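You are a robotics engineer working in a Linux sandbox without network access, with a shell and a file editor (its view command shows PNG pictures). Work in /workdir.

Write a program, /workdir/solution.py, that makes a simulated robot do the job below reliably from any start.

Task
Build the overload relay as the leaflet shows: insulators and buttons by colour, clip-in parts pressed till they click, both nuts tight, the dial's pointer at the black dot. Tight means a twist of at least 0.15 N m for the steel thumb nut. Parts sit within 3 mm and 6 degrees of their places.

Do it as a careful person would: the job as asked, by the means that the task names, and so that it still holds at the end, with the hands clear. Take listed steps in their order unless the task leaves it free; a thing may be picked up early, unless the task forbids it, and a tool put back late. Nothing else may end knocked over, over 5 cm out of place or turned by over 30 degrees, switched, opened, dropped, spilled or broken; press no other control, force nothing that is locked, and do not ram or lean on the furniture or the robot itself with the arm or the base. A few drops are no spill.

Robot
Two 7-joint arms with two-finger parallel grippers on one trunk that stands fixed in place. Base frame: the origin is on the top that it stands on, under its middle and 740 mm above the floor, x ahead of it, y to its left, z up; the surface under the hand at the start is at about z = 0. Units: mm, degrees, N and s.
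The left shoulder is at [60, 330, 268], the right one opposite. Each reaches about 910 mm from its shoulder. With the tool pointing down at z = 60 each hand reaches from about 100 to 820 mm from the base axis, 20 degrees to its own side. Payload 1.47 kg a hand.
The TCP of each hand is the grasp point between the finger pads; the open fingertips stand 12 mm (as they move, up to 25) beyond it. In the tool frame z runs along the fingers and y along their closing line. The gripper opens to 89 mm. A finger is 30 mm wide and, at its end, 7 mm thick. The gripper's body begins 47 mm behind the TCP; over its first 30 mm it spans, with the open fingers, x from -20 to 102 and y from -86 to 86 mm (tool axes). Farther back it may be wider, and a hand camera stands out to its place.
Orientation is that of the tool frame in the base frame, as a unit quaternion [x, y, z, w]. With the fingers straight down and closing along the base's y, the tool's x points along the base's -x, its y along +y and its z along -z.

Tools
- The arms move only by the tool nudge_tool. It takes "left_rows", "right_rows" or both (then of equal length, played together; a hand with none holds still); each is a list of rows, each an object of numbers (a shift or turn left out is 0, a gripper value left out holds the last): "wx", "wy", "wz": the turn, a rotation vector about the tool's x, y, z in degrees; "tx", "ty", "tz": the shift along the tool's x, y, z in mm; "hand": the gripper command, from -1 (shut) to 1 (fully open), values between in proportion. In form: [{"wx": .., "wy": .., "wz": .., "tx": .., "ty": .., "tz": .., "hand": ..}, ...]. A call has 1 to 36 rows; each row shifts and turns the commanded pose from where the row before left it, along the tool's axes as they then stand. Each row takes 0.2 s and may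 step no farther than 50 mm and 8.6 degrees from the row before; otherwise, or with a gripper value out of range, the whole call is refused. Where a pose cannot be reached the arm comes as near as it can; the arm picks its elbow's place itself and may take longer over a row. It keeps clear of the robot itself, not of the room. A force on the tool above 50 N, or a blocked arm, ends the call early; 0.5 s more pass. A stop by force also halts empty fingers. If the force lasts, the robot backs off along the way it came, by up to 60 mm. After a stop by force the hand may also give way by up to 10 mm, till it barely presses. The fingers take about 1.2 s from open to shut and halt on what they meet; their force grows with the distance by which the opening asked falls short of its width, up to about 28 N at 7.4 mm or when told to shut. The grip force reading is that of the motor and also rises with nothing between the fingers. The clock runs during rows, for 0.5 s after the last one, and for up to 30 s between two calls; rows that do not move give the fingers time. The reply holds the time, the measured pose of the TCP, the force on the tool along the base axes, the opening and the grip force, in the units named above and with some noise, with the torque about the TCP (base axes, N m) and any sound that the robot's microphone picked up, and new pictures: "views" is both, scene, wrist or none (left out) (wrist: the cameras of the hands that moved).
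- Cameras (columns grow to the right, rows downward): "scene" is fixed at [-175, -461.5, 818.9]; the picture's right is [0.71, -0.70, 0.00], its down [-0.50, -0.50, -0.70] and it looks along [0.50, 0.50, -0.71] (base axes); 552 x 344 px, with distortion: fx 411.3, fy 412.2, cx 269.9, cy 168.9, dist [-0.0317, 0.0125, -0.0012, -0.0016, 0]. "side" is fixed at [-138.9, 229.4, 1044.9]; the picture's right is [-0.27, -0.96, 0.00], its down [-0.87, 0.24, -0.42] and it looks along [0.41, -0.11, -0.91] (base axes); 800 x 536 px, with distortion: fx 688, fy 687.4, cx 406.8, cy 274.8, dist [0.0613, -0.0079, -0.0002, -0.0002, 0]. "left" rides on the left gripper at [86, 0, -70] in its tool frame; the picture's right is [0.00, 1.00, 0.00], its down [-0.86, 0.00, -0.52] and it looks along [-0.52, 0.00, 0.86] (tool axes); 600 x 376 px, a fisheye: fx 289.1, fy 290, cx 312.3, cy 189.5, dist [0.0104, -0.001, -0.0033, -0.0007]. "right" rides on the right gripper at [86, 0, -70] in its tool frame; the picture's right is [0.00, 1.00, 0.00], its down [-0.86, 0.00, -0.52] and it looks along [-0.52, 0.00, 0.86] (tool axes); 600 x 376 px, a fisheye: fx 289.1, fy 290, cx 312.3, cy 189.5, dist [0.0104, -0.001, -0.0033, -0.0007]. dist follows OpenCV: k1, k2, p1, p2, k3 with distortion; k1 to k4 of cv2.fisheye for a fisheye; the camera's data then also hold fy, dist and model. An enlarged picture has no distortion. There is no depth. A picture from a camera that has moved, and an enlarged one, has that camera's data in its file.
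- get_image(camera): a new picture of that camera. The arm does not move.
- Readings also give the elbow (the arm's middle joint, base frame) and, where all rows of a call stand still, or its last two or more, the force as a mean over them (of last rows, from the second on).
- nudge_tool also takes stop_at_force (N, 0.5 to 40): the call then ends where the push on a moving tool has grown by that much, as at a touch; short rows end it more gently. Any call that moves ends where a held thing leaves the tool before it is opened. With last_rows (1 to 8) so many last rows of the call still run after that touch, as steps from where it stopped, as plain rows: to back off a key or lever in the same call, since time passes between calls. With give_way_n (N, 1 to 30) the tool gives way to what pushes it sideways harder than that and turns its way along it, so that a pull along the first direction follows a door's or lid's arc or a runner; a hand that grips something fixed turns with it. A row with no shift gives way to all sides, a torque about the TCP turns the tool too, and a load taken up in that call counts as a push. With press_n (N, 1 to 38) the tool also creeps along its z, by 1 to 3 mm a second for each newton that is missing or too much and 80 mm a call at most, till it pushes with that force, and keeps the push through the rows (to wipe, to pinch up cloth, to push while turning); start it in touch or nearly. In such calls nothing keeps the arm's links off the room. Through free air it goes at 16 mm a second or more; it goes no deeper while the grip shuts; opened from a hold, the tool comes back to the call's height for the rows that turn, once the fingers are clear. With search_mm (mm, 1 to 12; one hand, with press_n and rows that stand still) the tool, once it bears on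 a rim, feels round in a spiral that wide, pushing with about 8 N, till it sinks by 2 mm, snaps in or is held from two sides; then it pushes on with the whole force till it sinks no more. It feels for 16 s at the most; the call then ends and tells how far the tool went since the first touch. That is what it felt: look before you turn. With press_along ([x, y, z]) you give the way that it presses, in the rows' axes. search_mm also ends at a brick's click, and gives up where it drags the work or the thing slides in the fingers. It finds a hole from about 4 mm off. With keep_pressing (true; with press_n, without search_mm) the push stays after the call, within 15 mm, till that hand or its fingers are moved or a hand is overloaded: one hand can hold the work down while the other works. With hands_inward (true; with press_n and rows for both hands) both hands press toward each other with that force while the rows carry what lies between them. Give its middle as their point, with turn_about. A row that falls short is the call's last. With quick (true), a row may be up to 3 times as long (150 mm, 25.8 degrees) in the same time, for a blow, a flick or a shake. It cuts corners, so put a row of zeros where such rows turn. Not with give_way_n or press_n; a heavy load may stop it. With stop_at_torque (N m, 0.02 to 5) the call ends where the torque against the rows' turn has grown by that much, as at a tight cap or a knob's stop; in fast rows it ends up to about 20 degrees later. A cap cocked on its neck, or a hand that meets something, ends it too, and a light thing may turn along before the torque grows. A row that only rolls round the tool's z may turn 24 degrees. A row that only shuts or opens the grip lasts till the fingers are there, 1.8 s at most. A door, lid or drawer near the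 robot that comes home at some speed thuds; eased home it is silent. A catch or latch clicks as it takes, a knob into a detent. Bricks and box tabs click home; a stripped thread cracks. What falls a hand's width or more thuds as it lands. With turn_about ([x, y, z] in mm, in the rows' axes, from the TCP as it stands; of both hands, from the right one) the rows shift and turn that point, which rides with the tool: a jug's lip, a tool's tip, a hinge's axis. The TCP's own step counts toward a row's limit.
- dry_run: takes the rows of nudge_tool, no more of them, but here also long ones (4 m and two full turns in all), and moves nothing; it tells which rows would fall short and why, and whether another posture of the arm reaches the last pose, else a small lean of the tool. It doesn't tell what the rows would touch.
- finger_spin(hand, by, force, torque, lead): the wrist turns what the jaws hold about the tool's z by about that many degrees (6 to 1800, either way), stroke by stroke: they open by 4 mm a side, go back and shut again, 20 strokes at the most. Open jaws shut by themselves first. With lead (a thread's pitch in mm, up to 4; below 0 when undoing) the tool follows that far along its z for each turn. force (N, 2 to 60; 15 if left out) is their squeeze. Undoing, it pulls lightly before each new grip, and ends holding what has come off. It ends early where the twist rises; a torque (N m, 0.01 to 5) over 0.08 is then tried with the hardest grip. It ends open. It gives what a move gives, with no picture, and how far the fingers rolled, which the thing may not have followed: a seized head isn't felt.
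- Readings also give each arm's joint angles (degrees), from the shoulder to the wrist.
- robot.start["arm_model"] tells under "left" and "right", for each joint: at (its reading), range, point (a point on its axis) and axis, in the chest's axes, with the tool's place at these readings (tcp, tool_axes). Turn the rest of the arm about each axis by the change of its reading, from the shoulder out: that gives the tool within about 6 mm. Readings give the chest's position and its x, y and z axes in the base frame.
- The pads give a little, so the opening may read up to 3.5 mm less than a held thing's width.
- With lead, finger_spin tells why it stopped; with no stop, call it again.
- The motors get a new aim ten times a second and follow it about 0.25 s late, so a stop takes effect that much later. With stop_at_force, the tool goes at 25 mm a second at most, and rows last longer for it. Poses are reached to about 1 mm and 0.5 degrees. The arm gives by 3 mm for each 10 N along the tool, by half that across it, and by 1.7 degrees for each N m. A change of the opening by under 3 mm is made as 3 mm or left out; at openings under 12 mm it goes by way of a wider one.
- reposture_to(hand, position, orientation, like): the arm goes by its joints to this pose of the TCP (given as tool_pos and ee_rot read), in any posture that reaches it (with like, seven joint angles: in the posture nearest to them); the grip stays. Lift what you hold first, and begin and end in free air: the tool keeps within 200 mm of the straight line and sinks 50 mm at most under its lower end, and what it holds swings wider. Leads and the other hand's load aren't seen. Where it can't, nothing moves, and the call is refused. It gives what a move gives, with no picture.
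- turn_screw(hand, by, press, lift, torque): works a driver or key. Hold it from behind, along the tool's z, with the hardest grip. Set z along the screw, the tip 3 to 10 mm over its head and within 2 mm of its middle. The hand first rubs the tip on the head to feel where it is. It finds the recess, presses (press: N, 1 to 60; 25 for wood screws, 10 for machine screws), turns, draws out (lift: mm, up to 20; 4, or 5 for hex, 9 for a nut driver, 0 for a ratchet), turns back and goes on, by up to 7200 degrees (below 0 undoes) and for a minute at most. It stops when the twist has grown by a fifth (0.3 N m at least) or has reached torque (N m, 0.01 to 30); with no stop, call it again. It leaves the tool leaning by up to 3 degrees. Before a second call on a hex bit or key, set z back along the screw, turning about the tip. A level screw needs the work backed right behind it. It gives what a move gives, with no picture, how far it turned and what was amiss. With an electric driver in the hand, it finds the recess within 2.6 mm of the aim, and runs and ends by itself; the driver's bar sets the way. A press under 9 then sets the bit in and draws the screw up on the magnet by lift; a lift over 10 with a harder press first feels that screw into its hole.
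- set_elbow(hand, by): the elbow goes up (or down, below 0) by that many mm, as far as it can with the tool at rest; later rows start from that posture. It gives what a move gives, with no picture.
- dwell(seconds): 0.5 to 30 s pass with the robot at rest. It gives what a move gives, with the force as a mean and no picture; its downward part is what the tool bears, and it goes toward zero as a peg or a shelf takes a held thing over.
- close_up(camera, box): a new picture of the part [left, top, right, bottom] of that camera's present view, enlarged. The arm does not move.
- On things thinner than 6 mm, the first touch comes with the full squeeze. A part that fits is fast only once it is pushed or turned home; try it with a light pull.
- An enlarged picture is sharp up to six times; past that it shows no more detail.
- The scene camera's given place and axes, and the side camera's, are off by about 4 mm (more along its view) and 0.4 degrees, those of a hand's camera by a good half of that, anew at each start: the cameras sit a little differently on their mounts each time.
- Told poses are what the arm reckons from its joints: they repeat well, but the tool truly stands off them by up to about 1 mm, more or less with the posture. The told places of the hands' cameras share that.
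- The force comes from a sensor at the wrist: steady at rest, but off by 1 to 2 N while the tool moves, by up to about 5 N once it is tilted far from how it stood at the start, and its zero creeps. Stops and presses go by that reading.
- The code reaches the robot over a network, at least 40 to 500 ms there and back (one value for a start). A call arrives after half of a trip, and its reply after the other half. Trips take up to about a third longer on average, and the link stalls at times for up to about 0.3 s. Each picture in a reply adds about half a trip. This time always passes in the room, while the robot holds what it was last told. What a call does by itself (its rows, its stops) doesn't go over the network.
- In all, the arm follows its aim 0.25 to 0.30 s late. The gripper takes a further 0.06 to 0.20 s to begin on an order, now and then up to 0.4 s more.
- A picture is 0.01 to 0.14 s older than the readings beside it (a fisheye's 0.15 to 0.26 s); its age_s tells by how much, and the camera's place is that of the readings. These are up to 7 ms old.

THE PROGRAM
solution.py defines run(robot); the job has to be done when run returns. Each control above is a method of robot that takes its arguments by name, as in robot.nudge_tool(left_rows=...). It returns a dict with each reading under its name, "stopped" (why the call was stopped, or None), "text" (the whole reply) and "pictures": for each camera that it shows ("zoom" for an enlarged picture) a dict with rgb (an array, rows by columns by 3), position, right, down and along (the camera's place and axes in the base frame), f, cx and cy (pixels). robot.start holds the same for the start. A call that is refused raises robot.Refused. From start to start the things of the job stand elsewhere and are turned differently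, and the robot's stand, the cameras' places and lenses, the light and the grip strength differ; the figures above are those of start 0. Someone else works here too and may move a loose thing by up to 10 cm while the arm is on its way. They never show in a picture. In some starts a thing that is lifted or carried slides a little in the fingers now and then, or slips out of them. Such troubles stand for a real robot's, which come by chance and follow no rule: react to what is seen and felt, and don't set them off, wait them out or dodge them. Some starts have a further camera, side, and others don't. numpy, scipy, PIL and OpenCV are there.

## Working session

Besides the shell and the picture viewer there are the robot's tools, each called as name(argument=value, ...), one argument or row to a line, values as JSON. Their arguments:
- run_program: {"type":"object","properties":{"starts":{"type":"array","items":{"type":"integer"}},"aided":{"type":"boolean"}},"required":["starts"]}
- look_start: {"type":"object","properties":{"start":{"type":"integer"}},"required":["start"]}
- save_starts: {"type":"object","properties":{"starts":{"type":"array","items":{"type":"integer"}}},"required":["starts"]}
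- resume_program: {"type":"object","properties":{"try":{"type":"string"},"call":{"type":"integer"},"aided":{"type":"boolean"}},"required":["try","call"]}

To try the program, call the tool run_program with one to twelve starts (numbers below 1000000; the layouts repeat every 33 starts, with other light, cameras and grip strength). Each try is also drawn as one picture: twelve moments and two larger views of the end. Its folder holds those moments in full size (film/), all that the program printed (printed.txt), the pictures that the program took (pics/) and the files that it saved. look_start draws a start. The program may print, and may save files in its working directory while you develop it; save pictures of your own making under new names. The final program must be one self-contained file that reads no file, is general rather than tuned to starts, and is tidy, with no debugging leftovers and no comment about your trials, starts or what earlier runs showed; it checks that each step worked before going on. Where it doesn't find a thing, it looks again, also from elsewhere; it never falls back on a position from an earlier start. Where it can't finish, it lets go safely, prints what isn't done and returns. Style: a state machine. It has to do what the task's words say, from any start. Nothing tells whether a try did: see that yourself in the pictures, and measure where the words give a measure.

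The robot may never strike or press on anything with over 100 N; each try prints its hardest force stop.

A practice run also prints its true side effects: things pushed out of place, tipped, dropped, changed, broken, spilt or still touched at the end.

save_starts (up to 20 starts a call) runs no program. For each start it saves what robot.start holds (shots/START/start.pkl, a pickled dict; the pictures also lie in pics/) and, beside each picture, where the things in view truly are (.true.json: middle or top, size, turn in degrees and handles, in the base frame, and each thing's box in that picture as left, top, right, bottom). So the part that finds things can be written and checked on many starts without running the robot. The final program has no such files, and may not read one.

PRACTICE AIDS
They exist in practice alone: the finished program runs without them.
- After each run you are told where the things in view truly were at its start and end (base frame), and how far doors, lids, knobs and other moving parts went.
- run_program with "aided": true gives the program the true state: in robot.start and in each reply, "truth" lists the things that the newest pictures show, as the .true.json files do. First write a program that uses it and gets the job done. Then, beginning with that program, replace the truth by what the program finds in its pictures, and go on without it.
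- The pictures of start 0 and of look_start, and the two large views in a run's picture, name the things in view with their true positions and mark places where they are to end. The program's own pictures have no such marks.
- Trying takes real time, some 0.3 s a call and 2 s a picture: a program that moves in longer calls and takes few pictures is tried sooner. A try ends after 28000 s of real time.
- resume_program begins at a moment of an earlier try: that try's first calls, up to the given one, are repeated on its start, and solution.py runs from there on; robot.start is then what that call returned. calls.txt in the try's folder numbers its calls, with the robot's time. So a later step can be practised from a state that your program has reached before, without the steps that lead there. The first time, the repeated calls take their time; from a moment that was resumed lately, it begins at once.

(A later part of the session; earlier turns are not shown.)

```bash
cd /workdir && cat src/s1_geom.py src/s2_shape.py src/s3_models.py src/s3_parts.py
```

```text
"""Builds the overload relay of the leaflet with two arms.

The hand cameras are calibrated on the fixture, the parts are found by fitting their
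shapes to the pictures, and a state machine takes each part from the table to its seat.
"""
import contextlib
import enum
import itertools

import cv2
import numpy as np
from scipy.optimize import least_squares
from scipy.spatial.transform import Rotation

HANDS = ("left", "right")
X, Y, Z = np.eye(3)


# ---------------------------------------------------------------------------------------
# Geometry. A pose is a 4 x 4 matrix; lengths are in mm and angles in degrees.
# ---------------------------------------------------------------------------------------

def unit(v):
    v = np.asarray(v, float)
    return v / np.maximum(np.linalg.norm(v, axis=-1, keepdims=True), 1e-12)


def dots(a, b):
    return np.einsum("...i,...i->...", a, b)


def wrap(angle):
    return (angle + 180.0) % 360.0 - 180.0


def shift(x=0.0, y=0.0, z=0.0):
    pose = np.eye(4)
    pose[:3, 3] = x, y, z
    return pose


def turn(x=0.0, y=0.0, z=0.0):
    """The pose that turns by a rotation vector."""
    pose = np.eye(4)
    pose[:3, :3] = cv2.Rodrigues(np.radians([x, y, z]))[0]
    return pose


def step(six):
    return shift(*six[:3]) @ turn(*six[3:])


def inverse(pose):
    out = np.eye(4)
    out[:3, :3] = pose[:3, :3].T
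    out[:3, 3] = -pose[:3, :3].T @ pose[:3, 3]
    return out


def apply(pose, points):
    return np.asarray(points, float) @ pose[:3, :3].T + pose[:3, 3]


def turn_of(pose):
    return Rotation.from_matrix(pose[:3, :3]).as_rotvec(degrees=True)


def apart(a, b):
    """The distance and the angle between two poses."""
    cosine = (np.sum(a[:3, :3] * b[:3, :3]) - 1) / 2
    return np.linalg.norm(a[:3, 3] - b[:3, 3]), np.degrees(np.arccos(np.clip(cosine, -1, 1)))


def between(a, b, share):
    pose = a @ turn(*(share * turn_of(inverse(a) @ b)))
    pose[:3, 3] = a[:3, 3] + share * (b[:3, 3] - a[:3, 3])
    return pose


def heading(v):
    return np.degrees(np.arctan2(v[1], v[0]))


def angle_between(a, b):
    return np.degrees(np.arccos(np.clip(unit(a) @ unit(b), -1, 1)))


# ---------------------------------------------------------------------------------------
# Shapes: boxes and cylinders, with the edges that a camera sees of them
# ---------------------------------------------------------------------------------------

class Solid:
    """A box or an upright cylinder with rounded edges. Of no height, it is a mark on a face."""

    def __init__(self, is_round, size, heights, at, colour, rounding, edges):
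        self.is_round, self.colour, self.rounding, self.edges = is_round, colour, rounding, edges
        self.centre = np.array([*at, np.mean(heights)], float)
        self.half = np.array([*size, heights[1] - heights[0]], float) / 2
        self.is_mark = self.half[2] == 0

    def edge_samples(self, spacing):
        """Rows of point, tangent and the two normals that meet there, on the unrounded core."""
        half = np.maximum(self.half - self.rounding, 0)
        ends = (1,) if self.is_mark else (1, -1)
        rows = []

        def along(length):
            count = max(2, int(round(2 * length / spacing)))
            return (np.arange(count) + 0.5) / count * 2 * length - length

        if self.is_round:
            count = max(10, int(2 * np.pi * half[0] / spacing))
            for end, angle in itertools.product(ends, (np.arange(count) + 0.5) * 2 * np.pi / count):
                out = np.array([np.cos(angle), np.sin(angle), 0])
                if ("t" if end > 0 else "b") in self.edges:
                    rows.append((out * half[0] + end * half[2] * Z, np.cross(Z, out), end * Z, out))
            if "s" in self.edges and not self.is_mark:
                rows += [(z * Z, side * Z, 0 * Z, 0 * Z) for z in along(half[2]) for side in (1, -1)]
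        else:
            for end, side, (a, b) in itertools.product(ends, (1, -1), ((X, Y), (Y, X))):
                if ("t" if end > 0 else "b") in self.edges:
                    rows += [(s * a + half * (side * b + end * Z), a, end * Z, side * b) for s in along(half @ a)]
            if "s" in self.edges and not self.is_mark:
                for i, j in itertools.product((1, -1), (1, -1)):
                    rows += [(half * (i, j, 0) + z * Z, Z, i * X, j * Y) for z in along(half[2])]
        rows = np.array(rows, float).reshape(-1, 4, 3)
        rows[:, 0] += self.centre
        return rows

    def entry(self, eye, rays, shrink=0.0):
        """Where each ray from the eye enters the solid, in lengths of the ray; inf if it misses."""
        start, half = eye - self.centre, np.maximum(self.half - shrink, 0.01)
        rays = np.where(np.abs(rays) < 1e-9, 1e-9, rays)
        low, high = (-half - start) / rays, (half - start) / rays
        near, far = np.minimum(low, high), np.maximum(low, high)
        if self.is_round:
            a = rays[:, 0] ** 2 + rays[:, 1] ** 2
            b = rays[:, :2] @ start[:2]
            square = b * b - a * (start[:2] @ start[:2] - half[0] ** 2)
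            root = np.sqrt(np.maximum(square, 0))
            near, far = np.maximum((-b - root) / a, near[:, 2]), np.minimum((-b + root) / a, far[:, 2])
        else:
            near, far = near.max(1), far.min(1)
        return np.where((near < far) & (far > 0), near, np.inf)

    def distance(self, points):
        """How far points lie outside the solid (below 0: inside)."""
        q = np.abs(points - self.centre)
        if self.is_round:
            q = np.stack([np.hypot(q[..., 0], q[..., 1]), q[..., 2]], -1) - self.half[1:]
        else:
            q = q - self.half
        return np.linalg.norm(np.maximum(q, 0), axis=-1) + np.minimum(q.max(-1), 0)


def box(width, depth, z0, z1, colour=None, at=(0, 0), rounding=0.0, edges="tbs"):
    """edges tells which are looked for in pictures: those of the top, the bottom, the sides."""
    return Solid(False, (width, depth), (z0, z1), at, colour, rounding, edges)


def cylinder(diameter, z0, z1, colour=None, at=(0, 0), rounding=0.0, edges="tbs"):
    return Solid(True, (diameter, diameter), (z0, z1), at, colour, rounding, edges)


class Shape:
    """Solids joined to one thing; leeway is how much more room than its size it is given."""

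    def __init__(self, solids, spacing=2.0, leeway=0.0):
        self.solids, self.leeway = solids, leeway
        self.bodies = [s for s in solids if not s.is_mark]
        samples = [s.edge_samples(spacing) for s in solids]
        self.owner = np.concatenate([np.full(len(rows), k) for k, rows in enumerate(samples)]).astype(int)
        self.point, self.tangent, self.first, self.second = np.concatenate(samples).transpose(1, 0, 2)
        self.is_flank = ~self.first.any(1)
        self.is_mark = np.array([s.is_mark for s in solids])[self.owner]
        self.radius = np.where(self.is_flank, np.array([s.half[0] for s in solids])[self.owner],
                               np.array([s.rounding for s in solids])[self.owner])
        self.low = np.min([s.centre - s.half for s in solids], 0)
        self.high = np.max([s.centre + s.half for s in solids], 0)
        self.corners = np.array(list(itertools.product(*zip(self.low, self.high))))
        self.centre = (self.low + self.high) / 2
        self.reach = np.linalg.norm(self.high - self.low) / 2

    def outline(self, eye):
        """The edge points that face an eye, and their numbers."""
        sight = unit(self.point - eye)
        facing = -np.stack([dots(self.first, sight), dots(self.second, sight)])
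        across = unit(np.cross(self.tangent, sight))
        middle = unit(self.first + self.second)
        across[dots(across, middle) < 0] *= -1
        rim = (facing.max(0) > 0) & (facing.min(0) < 0.02)
        crease = (facing.min(0) > 0.15) & (self.radius < 0.45)
        keep = np.where(self.is_mark, facing[0] > 0.2, rim | crease | self.is_flank)
        keep &= np.abs(dots(self.tangent, sight)) < 0.95
        points = self.point + self.radius[:, None] * np.where(crease[:, None], middle, across)
        return points[keep], np.flatnonzero(keep)

    def hides(self, eye, points, grow=0.0):
        rays = points - eye
        hidden = np.zeros(len(points), bool)
        for solid in self.bodies:
            hidden |= solid.entry(eye, rays, 0.1 + 0.45 * solid.rounding - grow) < 1
        return hidden

    def first_hit(self, eye, points):
        """The number of the solid that an eye sees toward each point; -1 where it sees none."""
        rays = points - eye
        depths = np.array([s.entry(eye, rays, 0.15 * s.rounding) for s in self.solids])
        return np.where(np.isfinite(depths.min(0)), depths.argmin(0), -1)

    def distance(self, points):
        return np.min([s.distance(points) for s in self.bodies], 0)

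    def lowest(self, pose):
        """The height of its lowest point."""
        up = pose[2, :3]
        depths = [s.half[0] * np.hypot(*up[:2]) + s.half[2] * abs(up[2]) if s.is_round else s.half @ np.abs(up)
                  for s in self.bodies]
        return pose[2, 3] + min(s.centre @ up - depth for s, depth in zip(self.bodies, depths))

    def balls(self):
        """Rows of centre and radius that roughly fill its bounding box."""
        radius = max(5.0, np.min(self.high - self.low) / 2)
        inner = np.maximum((self.high - self.low) / 2 - 0.7 * radius, 0)
        axes = [np.linspace(-h, h, int(1.5 * h / radius) + 2) for h in inner]
        return np.array([(*(self.centre + p), radius) for p in itertools.product(*axes)])


# ---------------------------------------------------------------------------------------
# The bench and the parts. The bench frame lies on the table under the fixture's middle,
# x to the right, y toward the wall. A part's frame lies under its middle, as it is built in.
# ---------------------------------------------------------------------------------------

SIDES = (-1, 1)
POLES = (-40.0, 0.0, 40.0)
PHASES = ("red", "yellow", "blue")
STEMS = (-26.0, -3.0, 24.0)
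STEM_COLOURS = ("red", "blue", "brass")
STUDS = (-55.0, 55.0)
PIN_ROW, HEATER_ROW, STUD_ROW = -43.0, -6.5, 34.0
FLOOR = 15.0
TABLE_LOW, TABLE_HIGH = np.array([-615, -385]), np.array([615, 425])


def plate(width, depth, height):
    corners = [(i * (width / 2 - 7), j * (depth / 2 - 7)) for i in SIDES for j in SIDES]
    return ([box(width, depth, 0, height, "cream", rounding=1.0)]
            + [cylinder(7.5, height + 0.2, height + 0.2, "grey", at) for at in corners])


FIXTURE = Shape(
    plate(184, 156, 10)
    + [box(145, 121, 10, 15, "cream", edges=""), box(132, 108, 10, 15.2, "black", edges=""),
       box(132.1, 84.2, 10, 36.1, "black", (0, 12), 0.8, "t"),
       box(126.1, 41.1, 36, 36, "black", (0, HEATER_ROW)), box(126.1, 34, 36, 36, "black", (0, STUD_ROW))]
    + [cylinder(15.9, 15, 27.4, "black", (u, PIN_ROW), 0.8, "ts") for u in POLES]
    + [box(8.15, 18.15, 15.4, 15.4, colour, (u + 14, PIN_ROW)) for u, colour in zip(POLES, PHASES)]
    + [cylinder(11.3, 15, 62, "black", (u, STUD_ROW), 0.5, "ts") for u in STUDS]
    + [cylinder(6.05, 62, 74.7, "grey", (u, STUD_ROW), 1.0, "ts") for u in STUDS], 3.0)
PIN_STAND = Shape(plate(136, 76, 8)
                  + [cylinder(16, 8, 20, "cream", (u, 20), 0.5, "ts") for u in (-44, 0, 44)]
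                  + [cylinder(7, 8, 18, "cream", (u, -20), 0.5, "ts") for u in (-44, 0, 44)], 3.0)
BARRIER_STAND = Shape(plate(96, 68, 8) + [box(11, 34, 8, 18, "cream", (u, 0), edges="") for u in (-22, 22)], 3.0)
PIN_STAND_AT, BARRIER_STAND_AT = shift(195, -58), shift(-290, 82)
LEAFLET = Shape([box(420, 300, -3, 0, "white", (0, 150), edges="")], leeway=8)
LEAFLET_LEAN = shift(z=2) @ turn(x=60)
LEAFLET_FACES = (LEAFLET_LEAN, LEAFLET_LEAN @ shift(y=300) @ turn(x=-142), shift(z=3))
ARM_PLATE = Shape([box(170, 132, -10, 0, "black", (-5, 0))], 3.0)
ARM_FOOT = Shape([cylinder(128, 0, 12, edges=""), cylinder(94, 0, 150, edges=""), box(44, 56, 10, 60, at=(-68, 0), edges="")])
MAST_FOOT = Shape([cylinder(110, -10, 36, edges=""), cylinder(84, 0, 105, edges=""),
                   box(184, 58, 100, 120, at=(-21, 0), edges="")], leeway=4)
MAST = Shape([cylinder(42, 0, 900, edges="")], leeway=8)
MAST_AT = shift(1, 0, 110) @ turn(y=-14.5)

BARRIER = Shape([box(3, 40, 0, 34, "rust", rounding=0.6)], 1.5)
HEATER = Shape([box(24, 20.1, 0, 10, "white", rounding=1.0), box(6.2, 16.2, 10, 35, "copper", rounding=0.5, edges="t"),
                box(1.6, 12, 35, 42.5, "steel", edges="s"), box(1.5, 9, 42.5, 44, "steel", edges="t")]
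               + [box(6.7, 16.8, z - 0.9, z + 0.9, "copper", rounding=0.3) for z in 12.7 + 3.215 * np.arange(7)]
               + [cylinder(4.8, 10.1, 10.1, "steel", (8 * i, 0)) for i in SIDES], 1.5)
TRIP_BAR = Shape([box(104, 20, 0, 8, "white")] + [box(4, 13.2, 8, 8, "black", (u, 0)) for u in POLES])
BLOCK = Shape([box(72, 24, 0, 36, "grey", rounding=1.0), box(4.1, 7.8, 0.2, 8, "grey", (38.05, 0), 0.3)]
              + [cylinder(9, 36, 44, colour, (u, 0), 0.2, "ts") for u, colour in zip(STEMS, STEM_COLOURS)]
              + [cylinder(5.45, 44, 59, colour, (u, 0), 1.5, "ts") for u, colour in zip(STEMS, STEM_COLOURS)]
              + [box(7.95, 24.4, 25, 32.9, "brass", (u, 0)) for u in (-27, -9, 9, 27)])
PIN = Shape([cylinder(8, 0, 14, "copper", rounding=1.5, edges="bs"), cylinder(13, 14, 20, "copper", rounding=0.2),
             cylinder(8, 20, 53.7, "copper", rounding=1.5, edges="ts")], 1.0)
COVER = Shape([box(132, 84, 0, 29, "grey", edges="tb"), box(78, 26, 29, 39, "grey", (3, -15), 1.0, "ts"),
               box(71.3, 20, 39.2, 39.2, "white", (3, -15)), cylinder(4.4, 29.1, 29.1, "black", (24, 37.5))]
              + [cylinder(7.2, 29, 29, "black", (u, 22)) for u in STUDS]
              + [cylinder(9, 29, 29, "black", (u, 22)) for u in STEMS])
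NUT = Shape([cylinder(21.3, 2.7, 12, "steel"), cylinder(12, 0, 2.7, "steel", edges=""), cylinder(6.6, 11.3, 11.3),
             cylinder(21, 12.01, 12.01, "grey", edges=""), cylinder(6.6, 12.04, 12.04, "black", edges="")], 1.0)
INSULATORS = {colour: Shape([cylinder(12.75, 0, 24, colour, rounding=0.4), cylinder(8.5, 23.1, 23.1),
                             cylinder(8.5, 24.01, 24.01, "black", edges="")], 1.0) for colour in PHASES}
BUTTONS = {colour: Shape([cylinder(14.9, 0, 8, colour, edges="bs"), cylinder(14.4, 8, 11.7, colour, edges="ts"),
                          cylinder(12.6, 11.7, 13, colour, edges="t")], 1.0) for colour in STEM_COLOURS[:2]}
DIAL = Shape([cylinder(22.9, 0, 9, "white", edges="bs"), cylinder(22.4, 9, 11, "white", edges="t"),
              cylinder(20.4, 11, 12, "white", edges="t"), box(2, 9.2, 12.2, 12.2, "black", (0, 5.6))], 1.0)


def fingertip(gap):
    """How far the fingertips stand beyond the TCP at an opening."""
    return np.sqrt(53 ** 2 - (gap / 2 - 9.5) ** 2) - 28


def hand_shape(gap):
    """What of a hand can hide something from a camera, in the tool frame."""
    tip = fingertip(gap)
    solids = [box(60, 104, -150, -47, at=(5, 0), edges=""), box(164, 34, -121, -82, at=(24, 0), edges="")]
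    for side in SIDES:
        solids += [box(32, 6.5, tip - 42, tip, at=(0, side * (gap / 2 + 3.25)), edges=""),
                   box(24, 12.5, tip - 42, tip - 10, at=(0, side * (gap / 2 + 6.25)), edges=""),
                   box(32, 20, tip - 80, tip - 39, at=(0, side * (gap / 2 + 10)), edges=""),
                   box(22, 52, tip - 90, tip - 48, at=(0, side * (gap / 2 + 26)), edges="")]
    return Shape(solids, leeway=0.8)


def hand_balls(gap):
    """Rows of centre and radius that fill the hand, in the tool frame."""
    tip, half = fingertip(gap), gap / 2
    finger = ([(x, half + 3, tip - z, 3) for x in np.linspace(-13, 13, 7) for z in (3, 8)]
              + [(x, half + 6.3, tip - z, 6.3) for x in (-10, 0, 10) for z in (15, 22, 29, 36)]
              + [(x, half + 10.5, tip - 46, 8) for x in (-8, 8)]
              + [(0, half + 25, tip - 60, 11), (0, half + 38, tip - 75, 15)])
    body = ([(x, y, -60, 13) for x in (-11, 5, 21) for y in np.linspace(-39, 39, 5)]
            + [(3, y, -85, 31) for y in (-23, 0, 23)] + [(1, y, -120, 38) for y in (-14, 14)]
            + [(-45, y, z, 16) for y in (-8, 8) for z in (-93, -110)]
            + [(92, 0, -82, 19), (72, 0, -100, 10), (55, 0, -112, 10)])
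    return np.concatenate([finger, np.array(finger) * (1, -1, 1, 1), body])


# ---------------------------------------------------------------------------------------
# The kinds of parts: how they lie, how they are taken and where they go
# ---------------------------------------------------------------------------------------

UPRIGHT = np.eye(4)
POINTING_DOWN = turn(y=180)


def spun(attitude, period, pitch=12):
    return [turn(z=angle) @ attitude for angle in np.arange(0, period, pitch)]


ONE_WAY, TWO_WAYS, ROUND = [UPRIGHT], spun(UPRIGHT, 360, 180), spun(UPRIGHT, 360, 15)


class Hold:
    """A way to take a part. tool is the tool's pose in the part's frame.

    A hold of no cost serves to fit the part, unless it leans far. In a leaning hold the lower
    corners of the fingertips reach as deep as the upright tips would.
    """

    def __init__(self, pointing, closing, width, tips, cost=0.0, lean=0.0):
        self.pointing, self.width, self.cost = pointing, width, cost + abs(lean) / 3
        self.is_for_fitting = cost == 0 and abs(lean) < 15
        pose = shift(*tips)
        pose[:3, :3] = np.array([np.cross(closing, pointing), closing, pointing]).T
        sine, cosine = abs(np.sin(np.radians(lean))), np.cos(np.radians(lean))
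        forward = np.sign(lean) * cosine * max(16 - 4 / max(sine, 0.01), 0)
        self.tool = pose @ shift(forward, 0, -16 * sine) @ turn(y=lean) @ shift(z=-fingertip(width))


class Kind:
    """attitudes: groups of the ways it rests; symmetries: the moves that leave it as it is."""

    def __init__(self, name, shape, tint, attitudes, symmetries, holds):
        self.name, self.shape, self.tint, self.attitudes, self.symmetries = name, shape, tint, attitudes, symmetries
        self.holds = sorted((Hold(*hold, lean=lean) for hold in holds for lean in range(-36, 37, 12)), key=lambda hold: hold.cost)


class Thing:
    """A part at a pose; merit tells how well a picture bore that out."""

    def __init__(self, kind, pose, merit=1.0):
        self.kind, self.name, self.shape, self.pose, self.merit = kind, kind.name, kind.shape, pose, merit
        self.is_fitted = False

    @property
    def centre(self):
        return apply(self.pose, self.shape.centre)

    @property
    def weight(self):
        return (self.merit - 0.3) * self.shape.reach ** 0.3


KINDS = {kind.name: kind for kind in [
    Kind("barrier", BARRIER, "rust", [spun(UPRIGHT, 180), spun(turn(y=90), 180)], TWO_WAYS,
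         [(-Z, X, 3, (0, 0, 23)), (X, Y, 40, (0.8, 0, 4), 1)]),
    Kind("heater", HEATER, "copper", [spun(UPRIGHT, 180), spun(turn(x=95), 360)], TWO_WAYS,
         [(-Z, X, 6.7, (0, 0, 23)), (-Y, X, 24, (0, -5, 2), 1), (-Y, X, 6.7, (0, -4, 29), 6), (-Y, Z, 44, (0, -4, 22), 7)]),
    Kind("trip bar", TRIP_BAR, "white", [spun(UPRIGHT, 180, 6)], TWO_WAYS,
         [(-Z, Y, 20, (0, 0, 1.5)), (-Z, Y, 20, (25, 0, 1.5), 4), (-Z, Y, 20, (45, 0, 1.5), 8)]),
    Kind("contact block", BLOCK, "red", [spun(attitude, 360, 8) for attitude in (UPRIGHT, turn(x=90), turn(x=-90))], ONE_WAY,
         [(-Z, Y, 24, (0, 0, 23))] + [(side * Y, X, 72, (0, side * 8, 26), 1) for side in SIDES]
         + [(side * Y, Z, 59, (-14.5, side * 9, 29.5), 8) for side in SIDES]),
    Kind("copper pin", PIN, "copper", [ONE_WAY, spun(turn(x=93), 360)], ROUND,
         [(-Z, X, 8, (0, 0, 23)), (-Y, X, 13, (0, -3, 4), 1)]),
    *[Kind(f"{colour} insulator", shape, colour, [ONE_WAY, spun(turn(x=90), 180, 15)],
           ROUND + spun(shift(z=24) @ turn(y=180), 360, 15),
           [(-Z, X, 12.8, (0, 0, 14)), (-Y, X, 12.8, (0, -4, -6), 1), (-Y, X, 12.8, (0, -4, 12), 5), (-Y, Z, 24, (0, -4, 12), 6)])
      for colour, shape in INSULATORS.items()],
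    Kind("cover", COVER, "grey", [spun(UPRIGHT, 360, 6)], ONE_WAY,
         [(-Z, Y, 26, (0, -15, 30.5))] + [(-Z, Y, 26, (3 + side * 25, -15, 30.5), 6) for side in SIDES]),
    Kind("thumb nut", NUT, "grey", [ONE_WAY], ROUND, [(-Z, X, 21.3, (0, 0, 3))]),
    *[Kind(f"{colour} button", shape, colour, [ONE_WAY], ROUND, [(-Z, X, 14.9, (0, 0, 2.5))])
      for colour, shape in BUTTONS.items()],
    Kind("dial", DIAL, "white", [spun(UPRIGHT, 360, 15)], ONE_WAY,
         [(-Z, turn(z=angle)[:3, 1], 22.9, (0, 0, 2.5), 2.5 * (angle > 0)) for angle in range(0, 180, 30)])]}


class Job:
    """A part to be fitted: its seat in the bench frame, and how far over it the part meets its guides."""

    def __init__(self, name, u, v, z, entry, fastening):
        self.kind, self.seat, self.entry, self.fastening = KINDS[name], shift(u, v, z), entry, fastening


JOBS = ([Job("barrier", u, HEATER_ROW, FLOOR, 21, "lay") for u in (-20, 20)]
        + [Job("heater", u, HEATER_ROW, FLOOR, 7, "clip") for u in POLES]
        + [Job("trip bar", 0, HEATER_ROW, 50, 9, "lay"), Job("contact block", 0, STUD_ROW, FLOOR, 9, "clip")]
        + [Job("copper pin", u, PIN_ROW, FLOOR, 12, "clip") for u in POLES]
        + [Job(f"{colour} insulator", u, PIN_ROW, 35, 34, "lay") for u, colour in zip(POLES, PHASES)]
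        + [Job("cover", 0, 12, 36, 14, "lay")]
        + [Job("thumb nut", u, STUD_ROW, 65, 10, "screw") for u in STUDS]
        + [Job(name, u, STUD_ROW, 66, 8, "clip") for name, u in zip(("red button", "blue button", "dial"), STEMS)])
```

```bash
cd /workdir && cat src/s4_vision.py src/s5_find.py src/s6_arm.py
```

```text
# ---------------------------------------------------------------------------------------
# Pictures, and fitting shapes to their edges
# ---------------------------------------------------------------------------------------

class View:
    """A picture with its camera. A hand camera's place is corrected by its mount's error."""

    def __init__(self, picture, tool, mount=None):
        self.rgb = picture["rgb"]
        self.size = np.array(self.rgb.shape[1::-1])
        self.focal = np.array([picture["f"], picture.get("fy", picture["f"])])
        self.principal = np.array([picture["cx"], picture["cy"]]) - 0.5
        self.model, self.dist = picture.get("model"), picture.get("dist")
        self.tool, self.white, self.hands, self.arm_balls = tool, np.ones(3), [], np.zeros((0, 4))
        self.told = shift(*picture["position"])
        axes = np.array([picture["right"], picture["down"], picture["along"]]).T
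        self.told[:3, :3] = Rotation.from_matrix(axes).as_matrix()
        self.camera = self.told if mount is None else self.corrected(mount)
        self.tone = cv2.GaussianBlur(np.sqrt(self.rgb.astype(np.float32) + 12), (0, 0), 0.8)

    def corrected(self, mount):
        axes = self.tool[:3, :3]
        camera = turn(*(axes @ mount[3:])) @ self.told
        camera[:3, 3] = self.told[:3, 3] + axes @ mount[:3]
        return camera

    @property
    def eye(self):
        return self.camera[:3, 3]

    def project(self, points, camera=None):
        v = apply(inverse(self.camera if camera is None else camera), points)
        if self.model == "fisheye":
            theta = np.arctan2(np.hypot(v[..., 0], v[..., 1]), v[..., 2])[..., None]
            square = np.minimum(theta, 1.4) ** 2
            flat = unit(v[..., :2]) * theta * np.polyval([*self.dist[::-1], 1], square)
        else:
            flat = v[..., :2] / np.maximum(v[..., 2:], 1.0)
        return flat * self.focal + self.principal

    def rays(self, pixels):
        flat = (np.asarray(pixels, float) - self.principal) / self.focal
        return np.concatenate([flat, np.ones_like(flat[..., :1])], -1) @ self.camera[:3, :3].T

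    def on_level(self, pixels, height):
        rays = self.rays(pixels)
        return self.eye + rays * ((height - self.eye[2]) / np.minimum(rays[..., 2:], -1e-3))

    def scale_at(self, point):
        """Pixels per mm."""
        return self.focal[0] / max((point - self.eye) @ self.camera[:3, 2], 20)

    def inside(self, pixels, border=2):
        return np.all((pixels >= border) & (pixels <= self.size - 1 - border), -1)

    def hidden(self, points, blockers):
        return behind_balls(self.eye, points, self.arm_balls) | behind_bodies(self.eye, points, [*blockers, *self.hands])

    def edges(self, shape, pose, most=2000):
        """The edge points that a shape shows (in its own frame), their numbers, pixels and normals."""
        eye = apply(inverse(pose), self.eye)
        points, numbers = (rows[::len(rows) // most + 1] for rows in shape.outline(eye))
        keep = ~shape.hides(eye, points + shape.is_mark[numbers, None] * Z)
        points, numbers = points[keep], numbers[keep]
        pixels, ahead = self.project(apply(pose, [points, points + 0.2 * shape.tangent[numbers]]))
        return points, numbers, pixels, unit(ahead - pixels)[:, ::-1] * (1, -1)

    def visible_edges(self, shape, pose, blockers=()):
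        points, _, pixels, _ = edges = self.edges(shape, pose)
        keep = self.inside(pixels, 4) & ~self.hidden(apply(pose, points), blockers)
        return [rows[keep] for rows in edges]

    def slopes(self, pixels, normals, span):
        """The contrast across edges, at whole pixels from -span to span along their normals."""
        offsets = np.arange(-span - 1, span + 2)
        grid = (pixels[:, None] + offsets[:, None] * normals[:, None]).astype(np.float32)
        sideways = (normals[:, None, ::-1] * (1, -1)).astype(np.float32)
        tone = sum(cv2.remap(self.tone, grid + k * sideways, None, cv2.INTER_LINEAR,
                             borderMode=cv2.BORDER_REPLICATE) for k in (-1.5, 0, 1.5)) / 3
        return np.linalg.norm(tone[:, 2:] - tone[:, :-2], axis=2) / 2

    def nearest_edges(self, pixels, normals, span):
        """For each point: how far along its normal the picture has an edge, and how surely."""
        slope = self.slopes(pixels, normals, span + 1)
        before, here, after = slope[:, :-2], slope[:, 1:-1], slope[:, 2:]
        offsets = np.arange(-span, span + 1)
        merit = np.where((here >= before) & (here > after), here / (here + 0.35), 0)
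        best = np.argmax(merit * np.exp(-0.6 * (offsets / span) ** 2), 1)
        rows = np.arange(len(best))
        a, b, c = before[rows, best], here[rows, best], after[rows, best]
        fine = np.clip(0.5 * (c - a) / np.maximum(2 * b - a - c, 1e-6), -0.5, 0.5)
        return offsets[best] + fine, np.clip((b - 0.08) / 0.2, 0, 1) * (merit[rows, best] > 0)


class Match:
    """Edge points of a shape, paired with the nearest edges of one picture."""

    def __init__(self, view, shape, pose, blockers, reach):
        self.view = view
        self.points, self.numbers, pixels, self.normals = view.visible_edges(shape, pose, blockers)
        self.scale = view.scale_at(apply(pose, shape.centre))
        self.span = int(np.clip(np.ceil(reach * self.scale), 2, 50))
        self.offsets = self.trust = np.zeros(0)
        if len(pixels):
            self.offsets, self.trust = view.nearest_edges(pixels, self.normals, self.span)
        self.found = pixels + self.offsets[:, None] * self.normals

    def misfit(self, pose, camera=None):
        return dots(self.view.project(apply(pose, self.points), camera) - self.found, self.normals)


def robust_solve(misfit, start, matches, slack=1.0):
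    """Gauss-Newton with Tukey weights, for unknowns that are expected within 1 of zero."""
    trust = np.concatenate([m.trust for m in matches])
    limit = np.concatenate([np.full(len(m.trust), slack * m.span) for m in matches])
    base = misfit(start)
    slope = np.stack([(misfit(start + 0.01 * e) - base) / 0.01 for e in np.eye(len(start))], 1)
    change = np.zeros(len(start))
    for tighten in (2.0, 1.2, 0.8, 0.6, 0.6):
        ratio = (base + slope @ change) / (limit * tighten)
        weight = trust * np.maximum(1 - ratio ** 2, 0) ** 2 / (0.5 * limit) ** 2
        normal = (slope.T * weight) @ slope + np.eye(len(start))
        change = -np.linalg.solve(normal, (slope.T * weight) @ base + start)
    return start + change


# ---------------------------------------------------------------------------------------
# Finding the fixture and the leaflet, and calibrating the hand cameras
# ---------------------------------------------------------------------------------------

CREAM = (1.03, 1.0, 0.87)
REDNESS = {"table": 70, "cream": 190, "black": 35, "grey": 125, "red": 150, "yellow": 165, "blue": 45}


class Ortho:
    """What a picture shows of a level square, as if seen from straight above."""

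    def __init__(self, view, middle, half, cell):
        self.view, self.cell = view, cell
        count = 2 * int(half / cell) + 1
        self.origin = np.asarray(middle, float) - (count // 2 * cell, count // 2 * cell, 0)
        self.points = self.grid((0, 0), (count, count))
        pixels = view.project(self.points).astype(np.float32)
        blur = max(0.4 * cell * view.focal[0] / np.linalg.norm(middle - view.eye), 0.6)
        self.rgb = cv2.remap(cv2.GaussianBlur(view.rgb.astype(np.float32), (0, 0), blur), pixels, None, cv2.INTER_LINEAR)
        self.seen = view.inside(pixels, 1)

    def grid(self, low, high):
        rows, columns = np.mgrid[low[0]:high[0], low[1]:high[1]]
        return self.origin + self.cell * np.stack([rows, columns, 0 * rows], -1)

    def drawing(self, shape, pose, border=0):
        """Which solid of a shape each cell round it shows, and the first of these cells."""
        rays = apply(pose, shape.corners) - self.view.eye
        shadow = self.view.eye + rays * (self.origin[2] - self.view.eye[2]) / rays[:, 2:]
        cells = (shadow - self.origin)[:, :2] / self.cell
        low, high = np.floor(cells.min(0)).astype(int) - border, np.ceil(cells.max(0)).astype(int) + border + 1
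        back = inverse(pose)
        hit = shape.first_hit(apply(back, self.view.eye), apply(back, self.grid(low, high).reshape(-1, 3)))
        return hit.reshape(high - low), low

    def best_place(self, scores, low, pose):
        """The highest score of a drawing slid over the square, and the pose that goes with it."""
        cell = np.unravel_index(scores.argmax(), scores.shape)
        return scores[cell], shift(*(cell - low) * self.cell) @ pose


def spot_fixture(view, guess, half, cell, turns):
    """Where round a guess the picture is most like the fixture, and how like it (0 to 1)."""
    ortho = Ortho(view, guess[:3, 3], half, cell)
    tone = np.sqrt(np.where(ortho.seen, ortho.rgb[..., 0], REDNESS["table"]))
    tones = np.sqrt(np.array([REDNESS[s.colour] for s in FIXTURE.solids] + [REDNESS["table"]], np.float32))
    found = []
    for angle in turns:
        pose = guess @ turn(z=angle)
        hit, low = ortho.drawing(FIXTURE, pose, 2)
        near = cv2.dilate((hit >= 0).astype(np.float32), np.ones((5, 5)))
        drawn = cv2.GaussianBlur(tones[hit], (0, 0), 0.7)
        drawn = (drawn - np.average(drawn, weights=near)) * near
        total, squares, product = (cv2.matchTemplate(a, b, cv2.TM_CCORR)
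                                   for a, b in ((tone, near), (tone ** 2, near), (tone, drawn)))
        scatter = np.sqrt(np.maximum(squares - total ** 2 / near.sum(), near.sum()))
        found.append(ortho.best_place(product / scatter / np.linalg.norm(drawn), low, pose))
    return max(found, key=lambda item: item[0])


def fit_pose(views, shape, pose, spread, reaches, blockers=()):
    """The pose at which a shape's edges lie on those of the pictures, and the share that do."""
    pivot = shift(*shape.centre)

    def moved(change):
        return pose @ pivot @ step(spread @ change) @ inverse(pivot)

    change = np.zeros(spread.shape[1])
    for reach in reaches:
        matches = [Match(view, shape, moved(change), blockers, reach) for view in views]
        change = robust_solve(lambda x: np.concatenate([m.misfit(moved(x)) for m in matches]), change, matches)
    return moved(change), agreement(views, shape, moved(change), blockers)


def agreement(views, shape, pose, blockers=()):
    """The share of a shape's visible edge points at which the pictures do have an edge."""
    matches = [Match(view, shape, pose, blockers, 0.8) for view in views]
    hits = np.concatenate([m.trust * (np.abs(m.offsets) < max(0.3 * m.scale, 0.8)) for m in matches])
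    return hits.sum() / max(len(hits), 12)


def level_spread(pose, sideways, upward, tilt, swivel):
    """How far a pose may be off, for a thing whose height and tilt are better known than the rest."""
    return np.kron(np.eye(2), pose[:3, :3].T) @ np.diag([sideways, sideways, upward, tilt, tilt, swivel])


def locate_fixture(view, guess):
    """The fixture's pose in an enlarged picture of it, and the share of its edges that are there."""
    _, pose = spot_fixture(view, guess, 360, 3.0, np.arange(-4, 5, 2))
    pose, _ = fit_pose([view], FIXTURE, pose, level_spread(pose, 8, 8, 0.05, 3), (6, 5, 4, 3))
    return fit_pose([view], FIXTURE, pose, level_spread(pose, 8, 8, 0.5, 3), (2, 1.2, 0.8, 0.8))


def calibrate(views, poses):
    """A camera mount's error and the fixture's true pose, from where each picture puts it."""
    spread = np.array([3, 3, 4, 0.3, 0.3, 0.3, 20, 20, 20, 0.1, 0.1, 5])
    level = shift(*poses[0][:3, 3]) @ turn(z=heading(poses[0][:, 0]))

    def misfit(change):
        mount, move = np.split(spread * change, 2)
        errors = [inverse(level @ step(move)) @ view.corrected(mount) @ inverse(view.camera) @ pose
                  for view, pose in zip(views, poses)]
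        return np.concatenate([change] + [np.r_[error[:3, 3] / 0.3, turn_of(error) / 0.06] for error in errors])

    mount, move = np.split(spread * least_squares(misfit, np.zeros(12), loss="soft_l1", f_scale=2).x, 2)
    return mount, level @ step(move)


def white_of(views, poses):
    """The colour that white has in a camera's pictures, from the fixture's cream plate."""
    rim = [(u, v, 10) for u in (-82, 82) for v in range(-50, 51, 10)] + [(u, -69, 10) for u in range(-70, 71, 10)]
    pixels = [np.clip(view.project(apply(pose, rim)), 0, view.size - 1).astype(int) for view, pose in zip(views, poses)]
    colours = np.concatenate([view.rgb[at[:, 1], at[:, 0]] for view, at in zip(views, pixels)]) + 1.0
    return np.median(colours / colours[:, 1:2], 0) / CREAM


def find_leaflet(views, bench):
    """The pose of the leaflet's foot: where a sheet's rim is pale and what lies round it is not."""
    along = np.linspace(0.05, 0.95, 10)
    rim = np.array([(420 * s - 210, y, 0) for s in along for y in (0, 300)]
                   + [(x, 300 * s, 0) for s in along for x in (-210, 210)])
    outward = np.array([-Y, Y] * 10 + [-X, X] * 10)
    probes = apply(LEAFLET_LEAN, np.array([rim - 9 * outward, rim + 9 * outward]))
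    feet = np.array([bench @ shift(u, v) @ turn(z=yaw) for u in range(-180, 181, 12)
                     for v in range(110, 271, 10) for yaw in np.arange(-17.5, 18, 2.5)])
    points = np.einsum("nij,abj->nabi", feet[:, :3, :3], probes) + feet[:, None, None, :3, 3]
    score = np.zeros(len(feet))
    for view in views:
        pale = np.log(cv2.GaussianBlur(view.rgb.min(2), (0, 0), 1.0) + 8.0)
        pixels = view.project(points)
        columns, rows = np.moveaxis(np.clip(np.round(pixels), 0, view.size - 1).astype(int), -1, 0)
        contrast = pale[rows[:, 0], columns[:, 0]] - pale[rows[:, 1], columns[:, 1]]
        score += (np.clip(contrast / 0.4, -1, 1) * view.inside(pixels).all(1)).mean(1)
    return feet[score.argmax()], score.max() / len(views)


# ---------------------------------------------------------------------------------------
# The arms: kinematics and the balls that stand for their links
# ---------------------------------------------------------------------------------------

# Link, then centre and radius; of the right arm from its shoulder, with all joints at zero.
LINK_BALLS = np.array([
    (0, 0, 0, -215, 50), (0, 0, 0, -150, 48), (1, 0, 0, -88, 50), (1, 0, 0, -10, 54),
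    (2, 0, 70, -5, 48), (2, 0, 85, 50, 38), (2, 0, 68, 108, 50), (2, 0, 5, 112, 52), (2, 3, 0, 185, 45),
    (3, 20, 0, 245, 44), (3, 52, 20, 293, 44),
    (4, 52, -25, 293, 46), (4, 55, -66, 297, 43), (4, 15, -80, 337, 36), (4, -27, -60, 377, 46),
    (4, -27, -5, 382, 48), (4, -24, 0, 440, 44),
    (5, -24, 0, 480, 42), (5, -25, -35, 530, 34), (5, -25, -72, 580, 30), (5, -25, -58, 636, 44),
    (6, -25, 5, 638, 50), (6, -62, 0, 636, 48), (6, -100, 0, 632, 46), (6, -100, 0, 690, 44)], float)


class Arm:
    def __init__(self, hand, start):
        model = start["arm_model"][hand]
        chest = shift(*start["chest position"])
        chest[:3, :3] = np.array(start["chest axes"]).T
        self.low, self.high = np.array(model["range"], float).T
        self.points = apply(chest, model["point"])
        self.axes = unit(np.array(model["axis"]) @ chest[:3, :3].T)
        tool = shift(*model["tcp"])
        tool[:3, :3] = Rotation.from_matrix(np.array(model["tool_axes"]).T).as_matrix()
        to_zero = self.links(-np.array([model["at"]]))[0]
        self.tool_at_zero = to_zero[7] @ chest @ tool
        self.points = np.array([apply(t, p) for t, p in zip(to_zero, self.points)])
        self.axes = np.array([t[:3, :3] @ a for t, a in zip(to_zero, self.axes)])
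        self.shoulder = self.points[0]
        self.ball_link = LINK_BALLS[:, 0].astype(int)
        self.ball_centre = self.shoulder + LINK_BALLS[:, 1:4] * (1, -1 if hand == "left" else 1, 1)

    def links(self, postures):
        """For rows of joint angles: how the base and each of the seven links have moved."""
        angle = np.radians(postures)[..., None, None]
        skew = np.cross(np.eye(3), self.axes[:, None])
        joints = np.tile(np.eye(4), (len(postures), 8, 1, 1))
        joints[:, 1:, :3, :3] += np.sin(angle) * skew + (1 - np.cos(angle)) * (skew @ skew)
        joints[:, 1:, :3, 3] = self.points - (joints[:, 1:, :3, :3] @ self.points[..., None])[..., 0]
        for k in range(2, 8):
            joints[:, k] = joints[:, k - 1] @ joints[:, k]
        return joints

    def tools(self, postures):
        return self.links(postures)[:, 7] @ self.tool_at_zero

    def balls(self, postures):
        links = self.links(postures)[:, self.ball_link]
        centres = (links[..., :3, :3] @ self.ball_centre[..., None])[..., 0] + links[..., :3, 3]
        return np.concatenate([centres, np.broadcast_to(LINK_BALLS[:, 4:], (*centres.shape[:2], 1))], -1)

    def alike(self, first, second):
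        return np.abs(self.balls(first[None]) - self.balls(second[None])).max() < 35

    def solve(self, goals, seeds, settle=0.0, rounds=40):
        """Postures for tool poses, and which of them reach; settle draws the elbow upright."""
        postures = np.array(seeds, float)
        for count in range(rounds):
            links = self.links(postures)
            tools = links[:, 7] @ self.tool_at_zero
            offset = (goals[..., :3, 3] - tools[:, :3, 3]) / 300
            twist = Rotation.from_matrix(goals[..., :3, :3] @ tools[:, :3, :3].transpose(0, 2, 1)).as_rotvec()
            error = np.concatenate([offset, twist], 1)
            axes = (links[:, :7, :3, :3] @ self.axes[..., None])[..., 0]
            points = (links[:, :7, :3, :3] @ self.points[..., None])[..., 0] + links[:, :7, :3, 3]
            slope = np.concatenate([np.cross(axes, tools[:, None, :3, 3] - points) / 300, axes], 2).transpose(0, 2, 1)
            wish = np.zeros_like(postures)
            if settle and count < rounds - 6:
                wish[:, 2] = -settle * postures[:, 2]
                wish += 0.5 * (np.clip(postures, self.low + 20, self.high - 20) - postures)
                wish = np.radians(wish)
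            rest = error[..., None] - slope @ wish[..., None]
            gram = slope @ slope.transpose(0, 2, 1) + (1e-4 + 0.02 * dots(error, error))[:, None, None] * np.eye(6)
            change = np.degrees(wish + (slope.transpose(0, 2, 1) @ np.linalg.solve(gram, rest))[..., 0])
            change *= np.minimum(1, 35 / np.maximum(np.abs(change).max(1, keepdims=True), 1e-9))
            postures += change
            if settle:
                postures[:, ::2] = wrap(postures[:, ::2])
                postures[:, 1::2] = np.clip(postures, self.low + 2, self.high - 2)[:, 1::2]
        within = np.all((postures > self.low + 1) & (postures < self.high - 1), 1)
        return postures, within & (np.linalg.norm(error, axis=1) < 2e-3)
```

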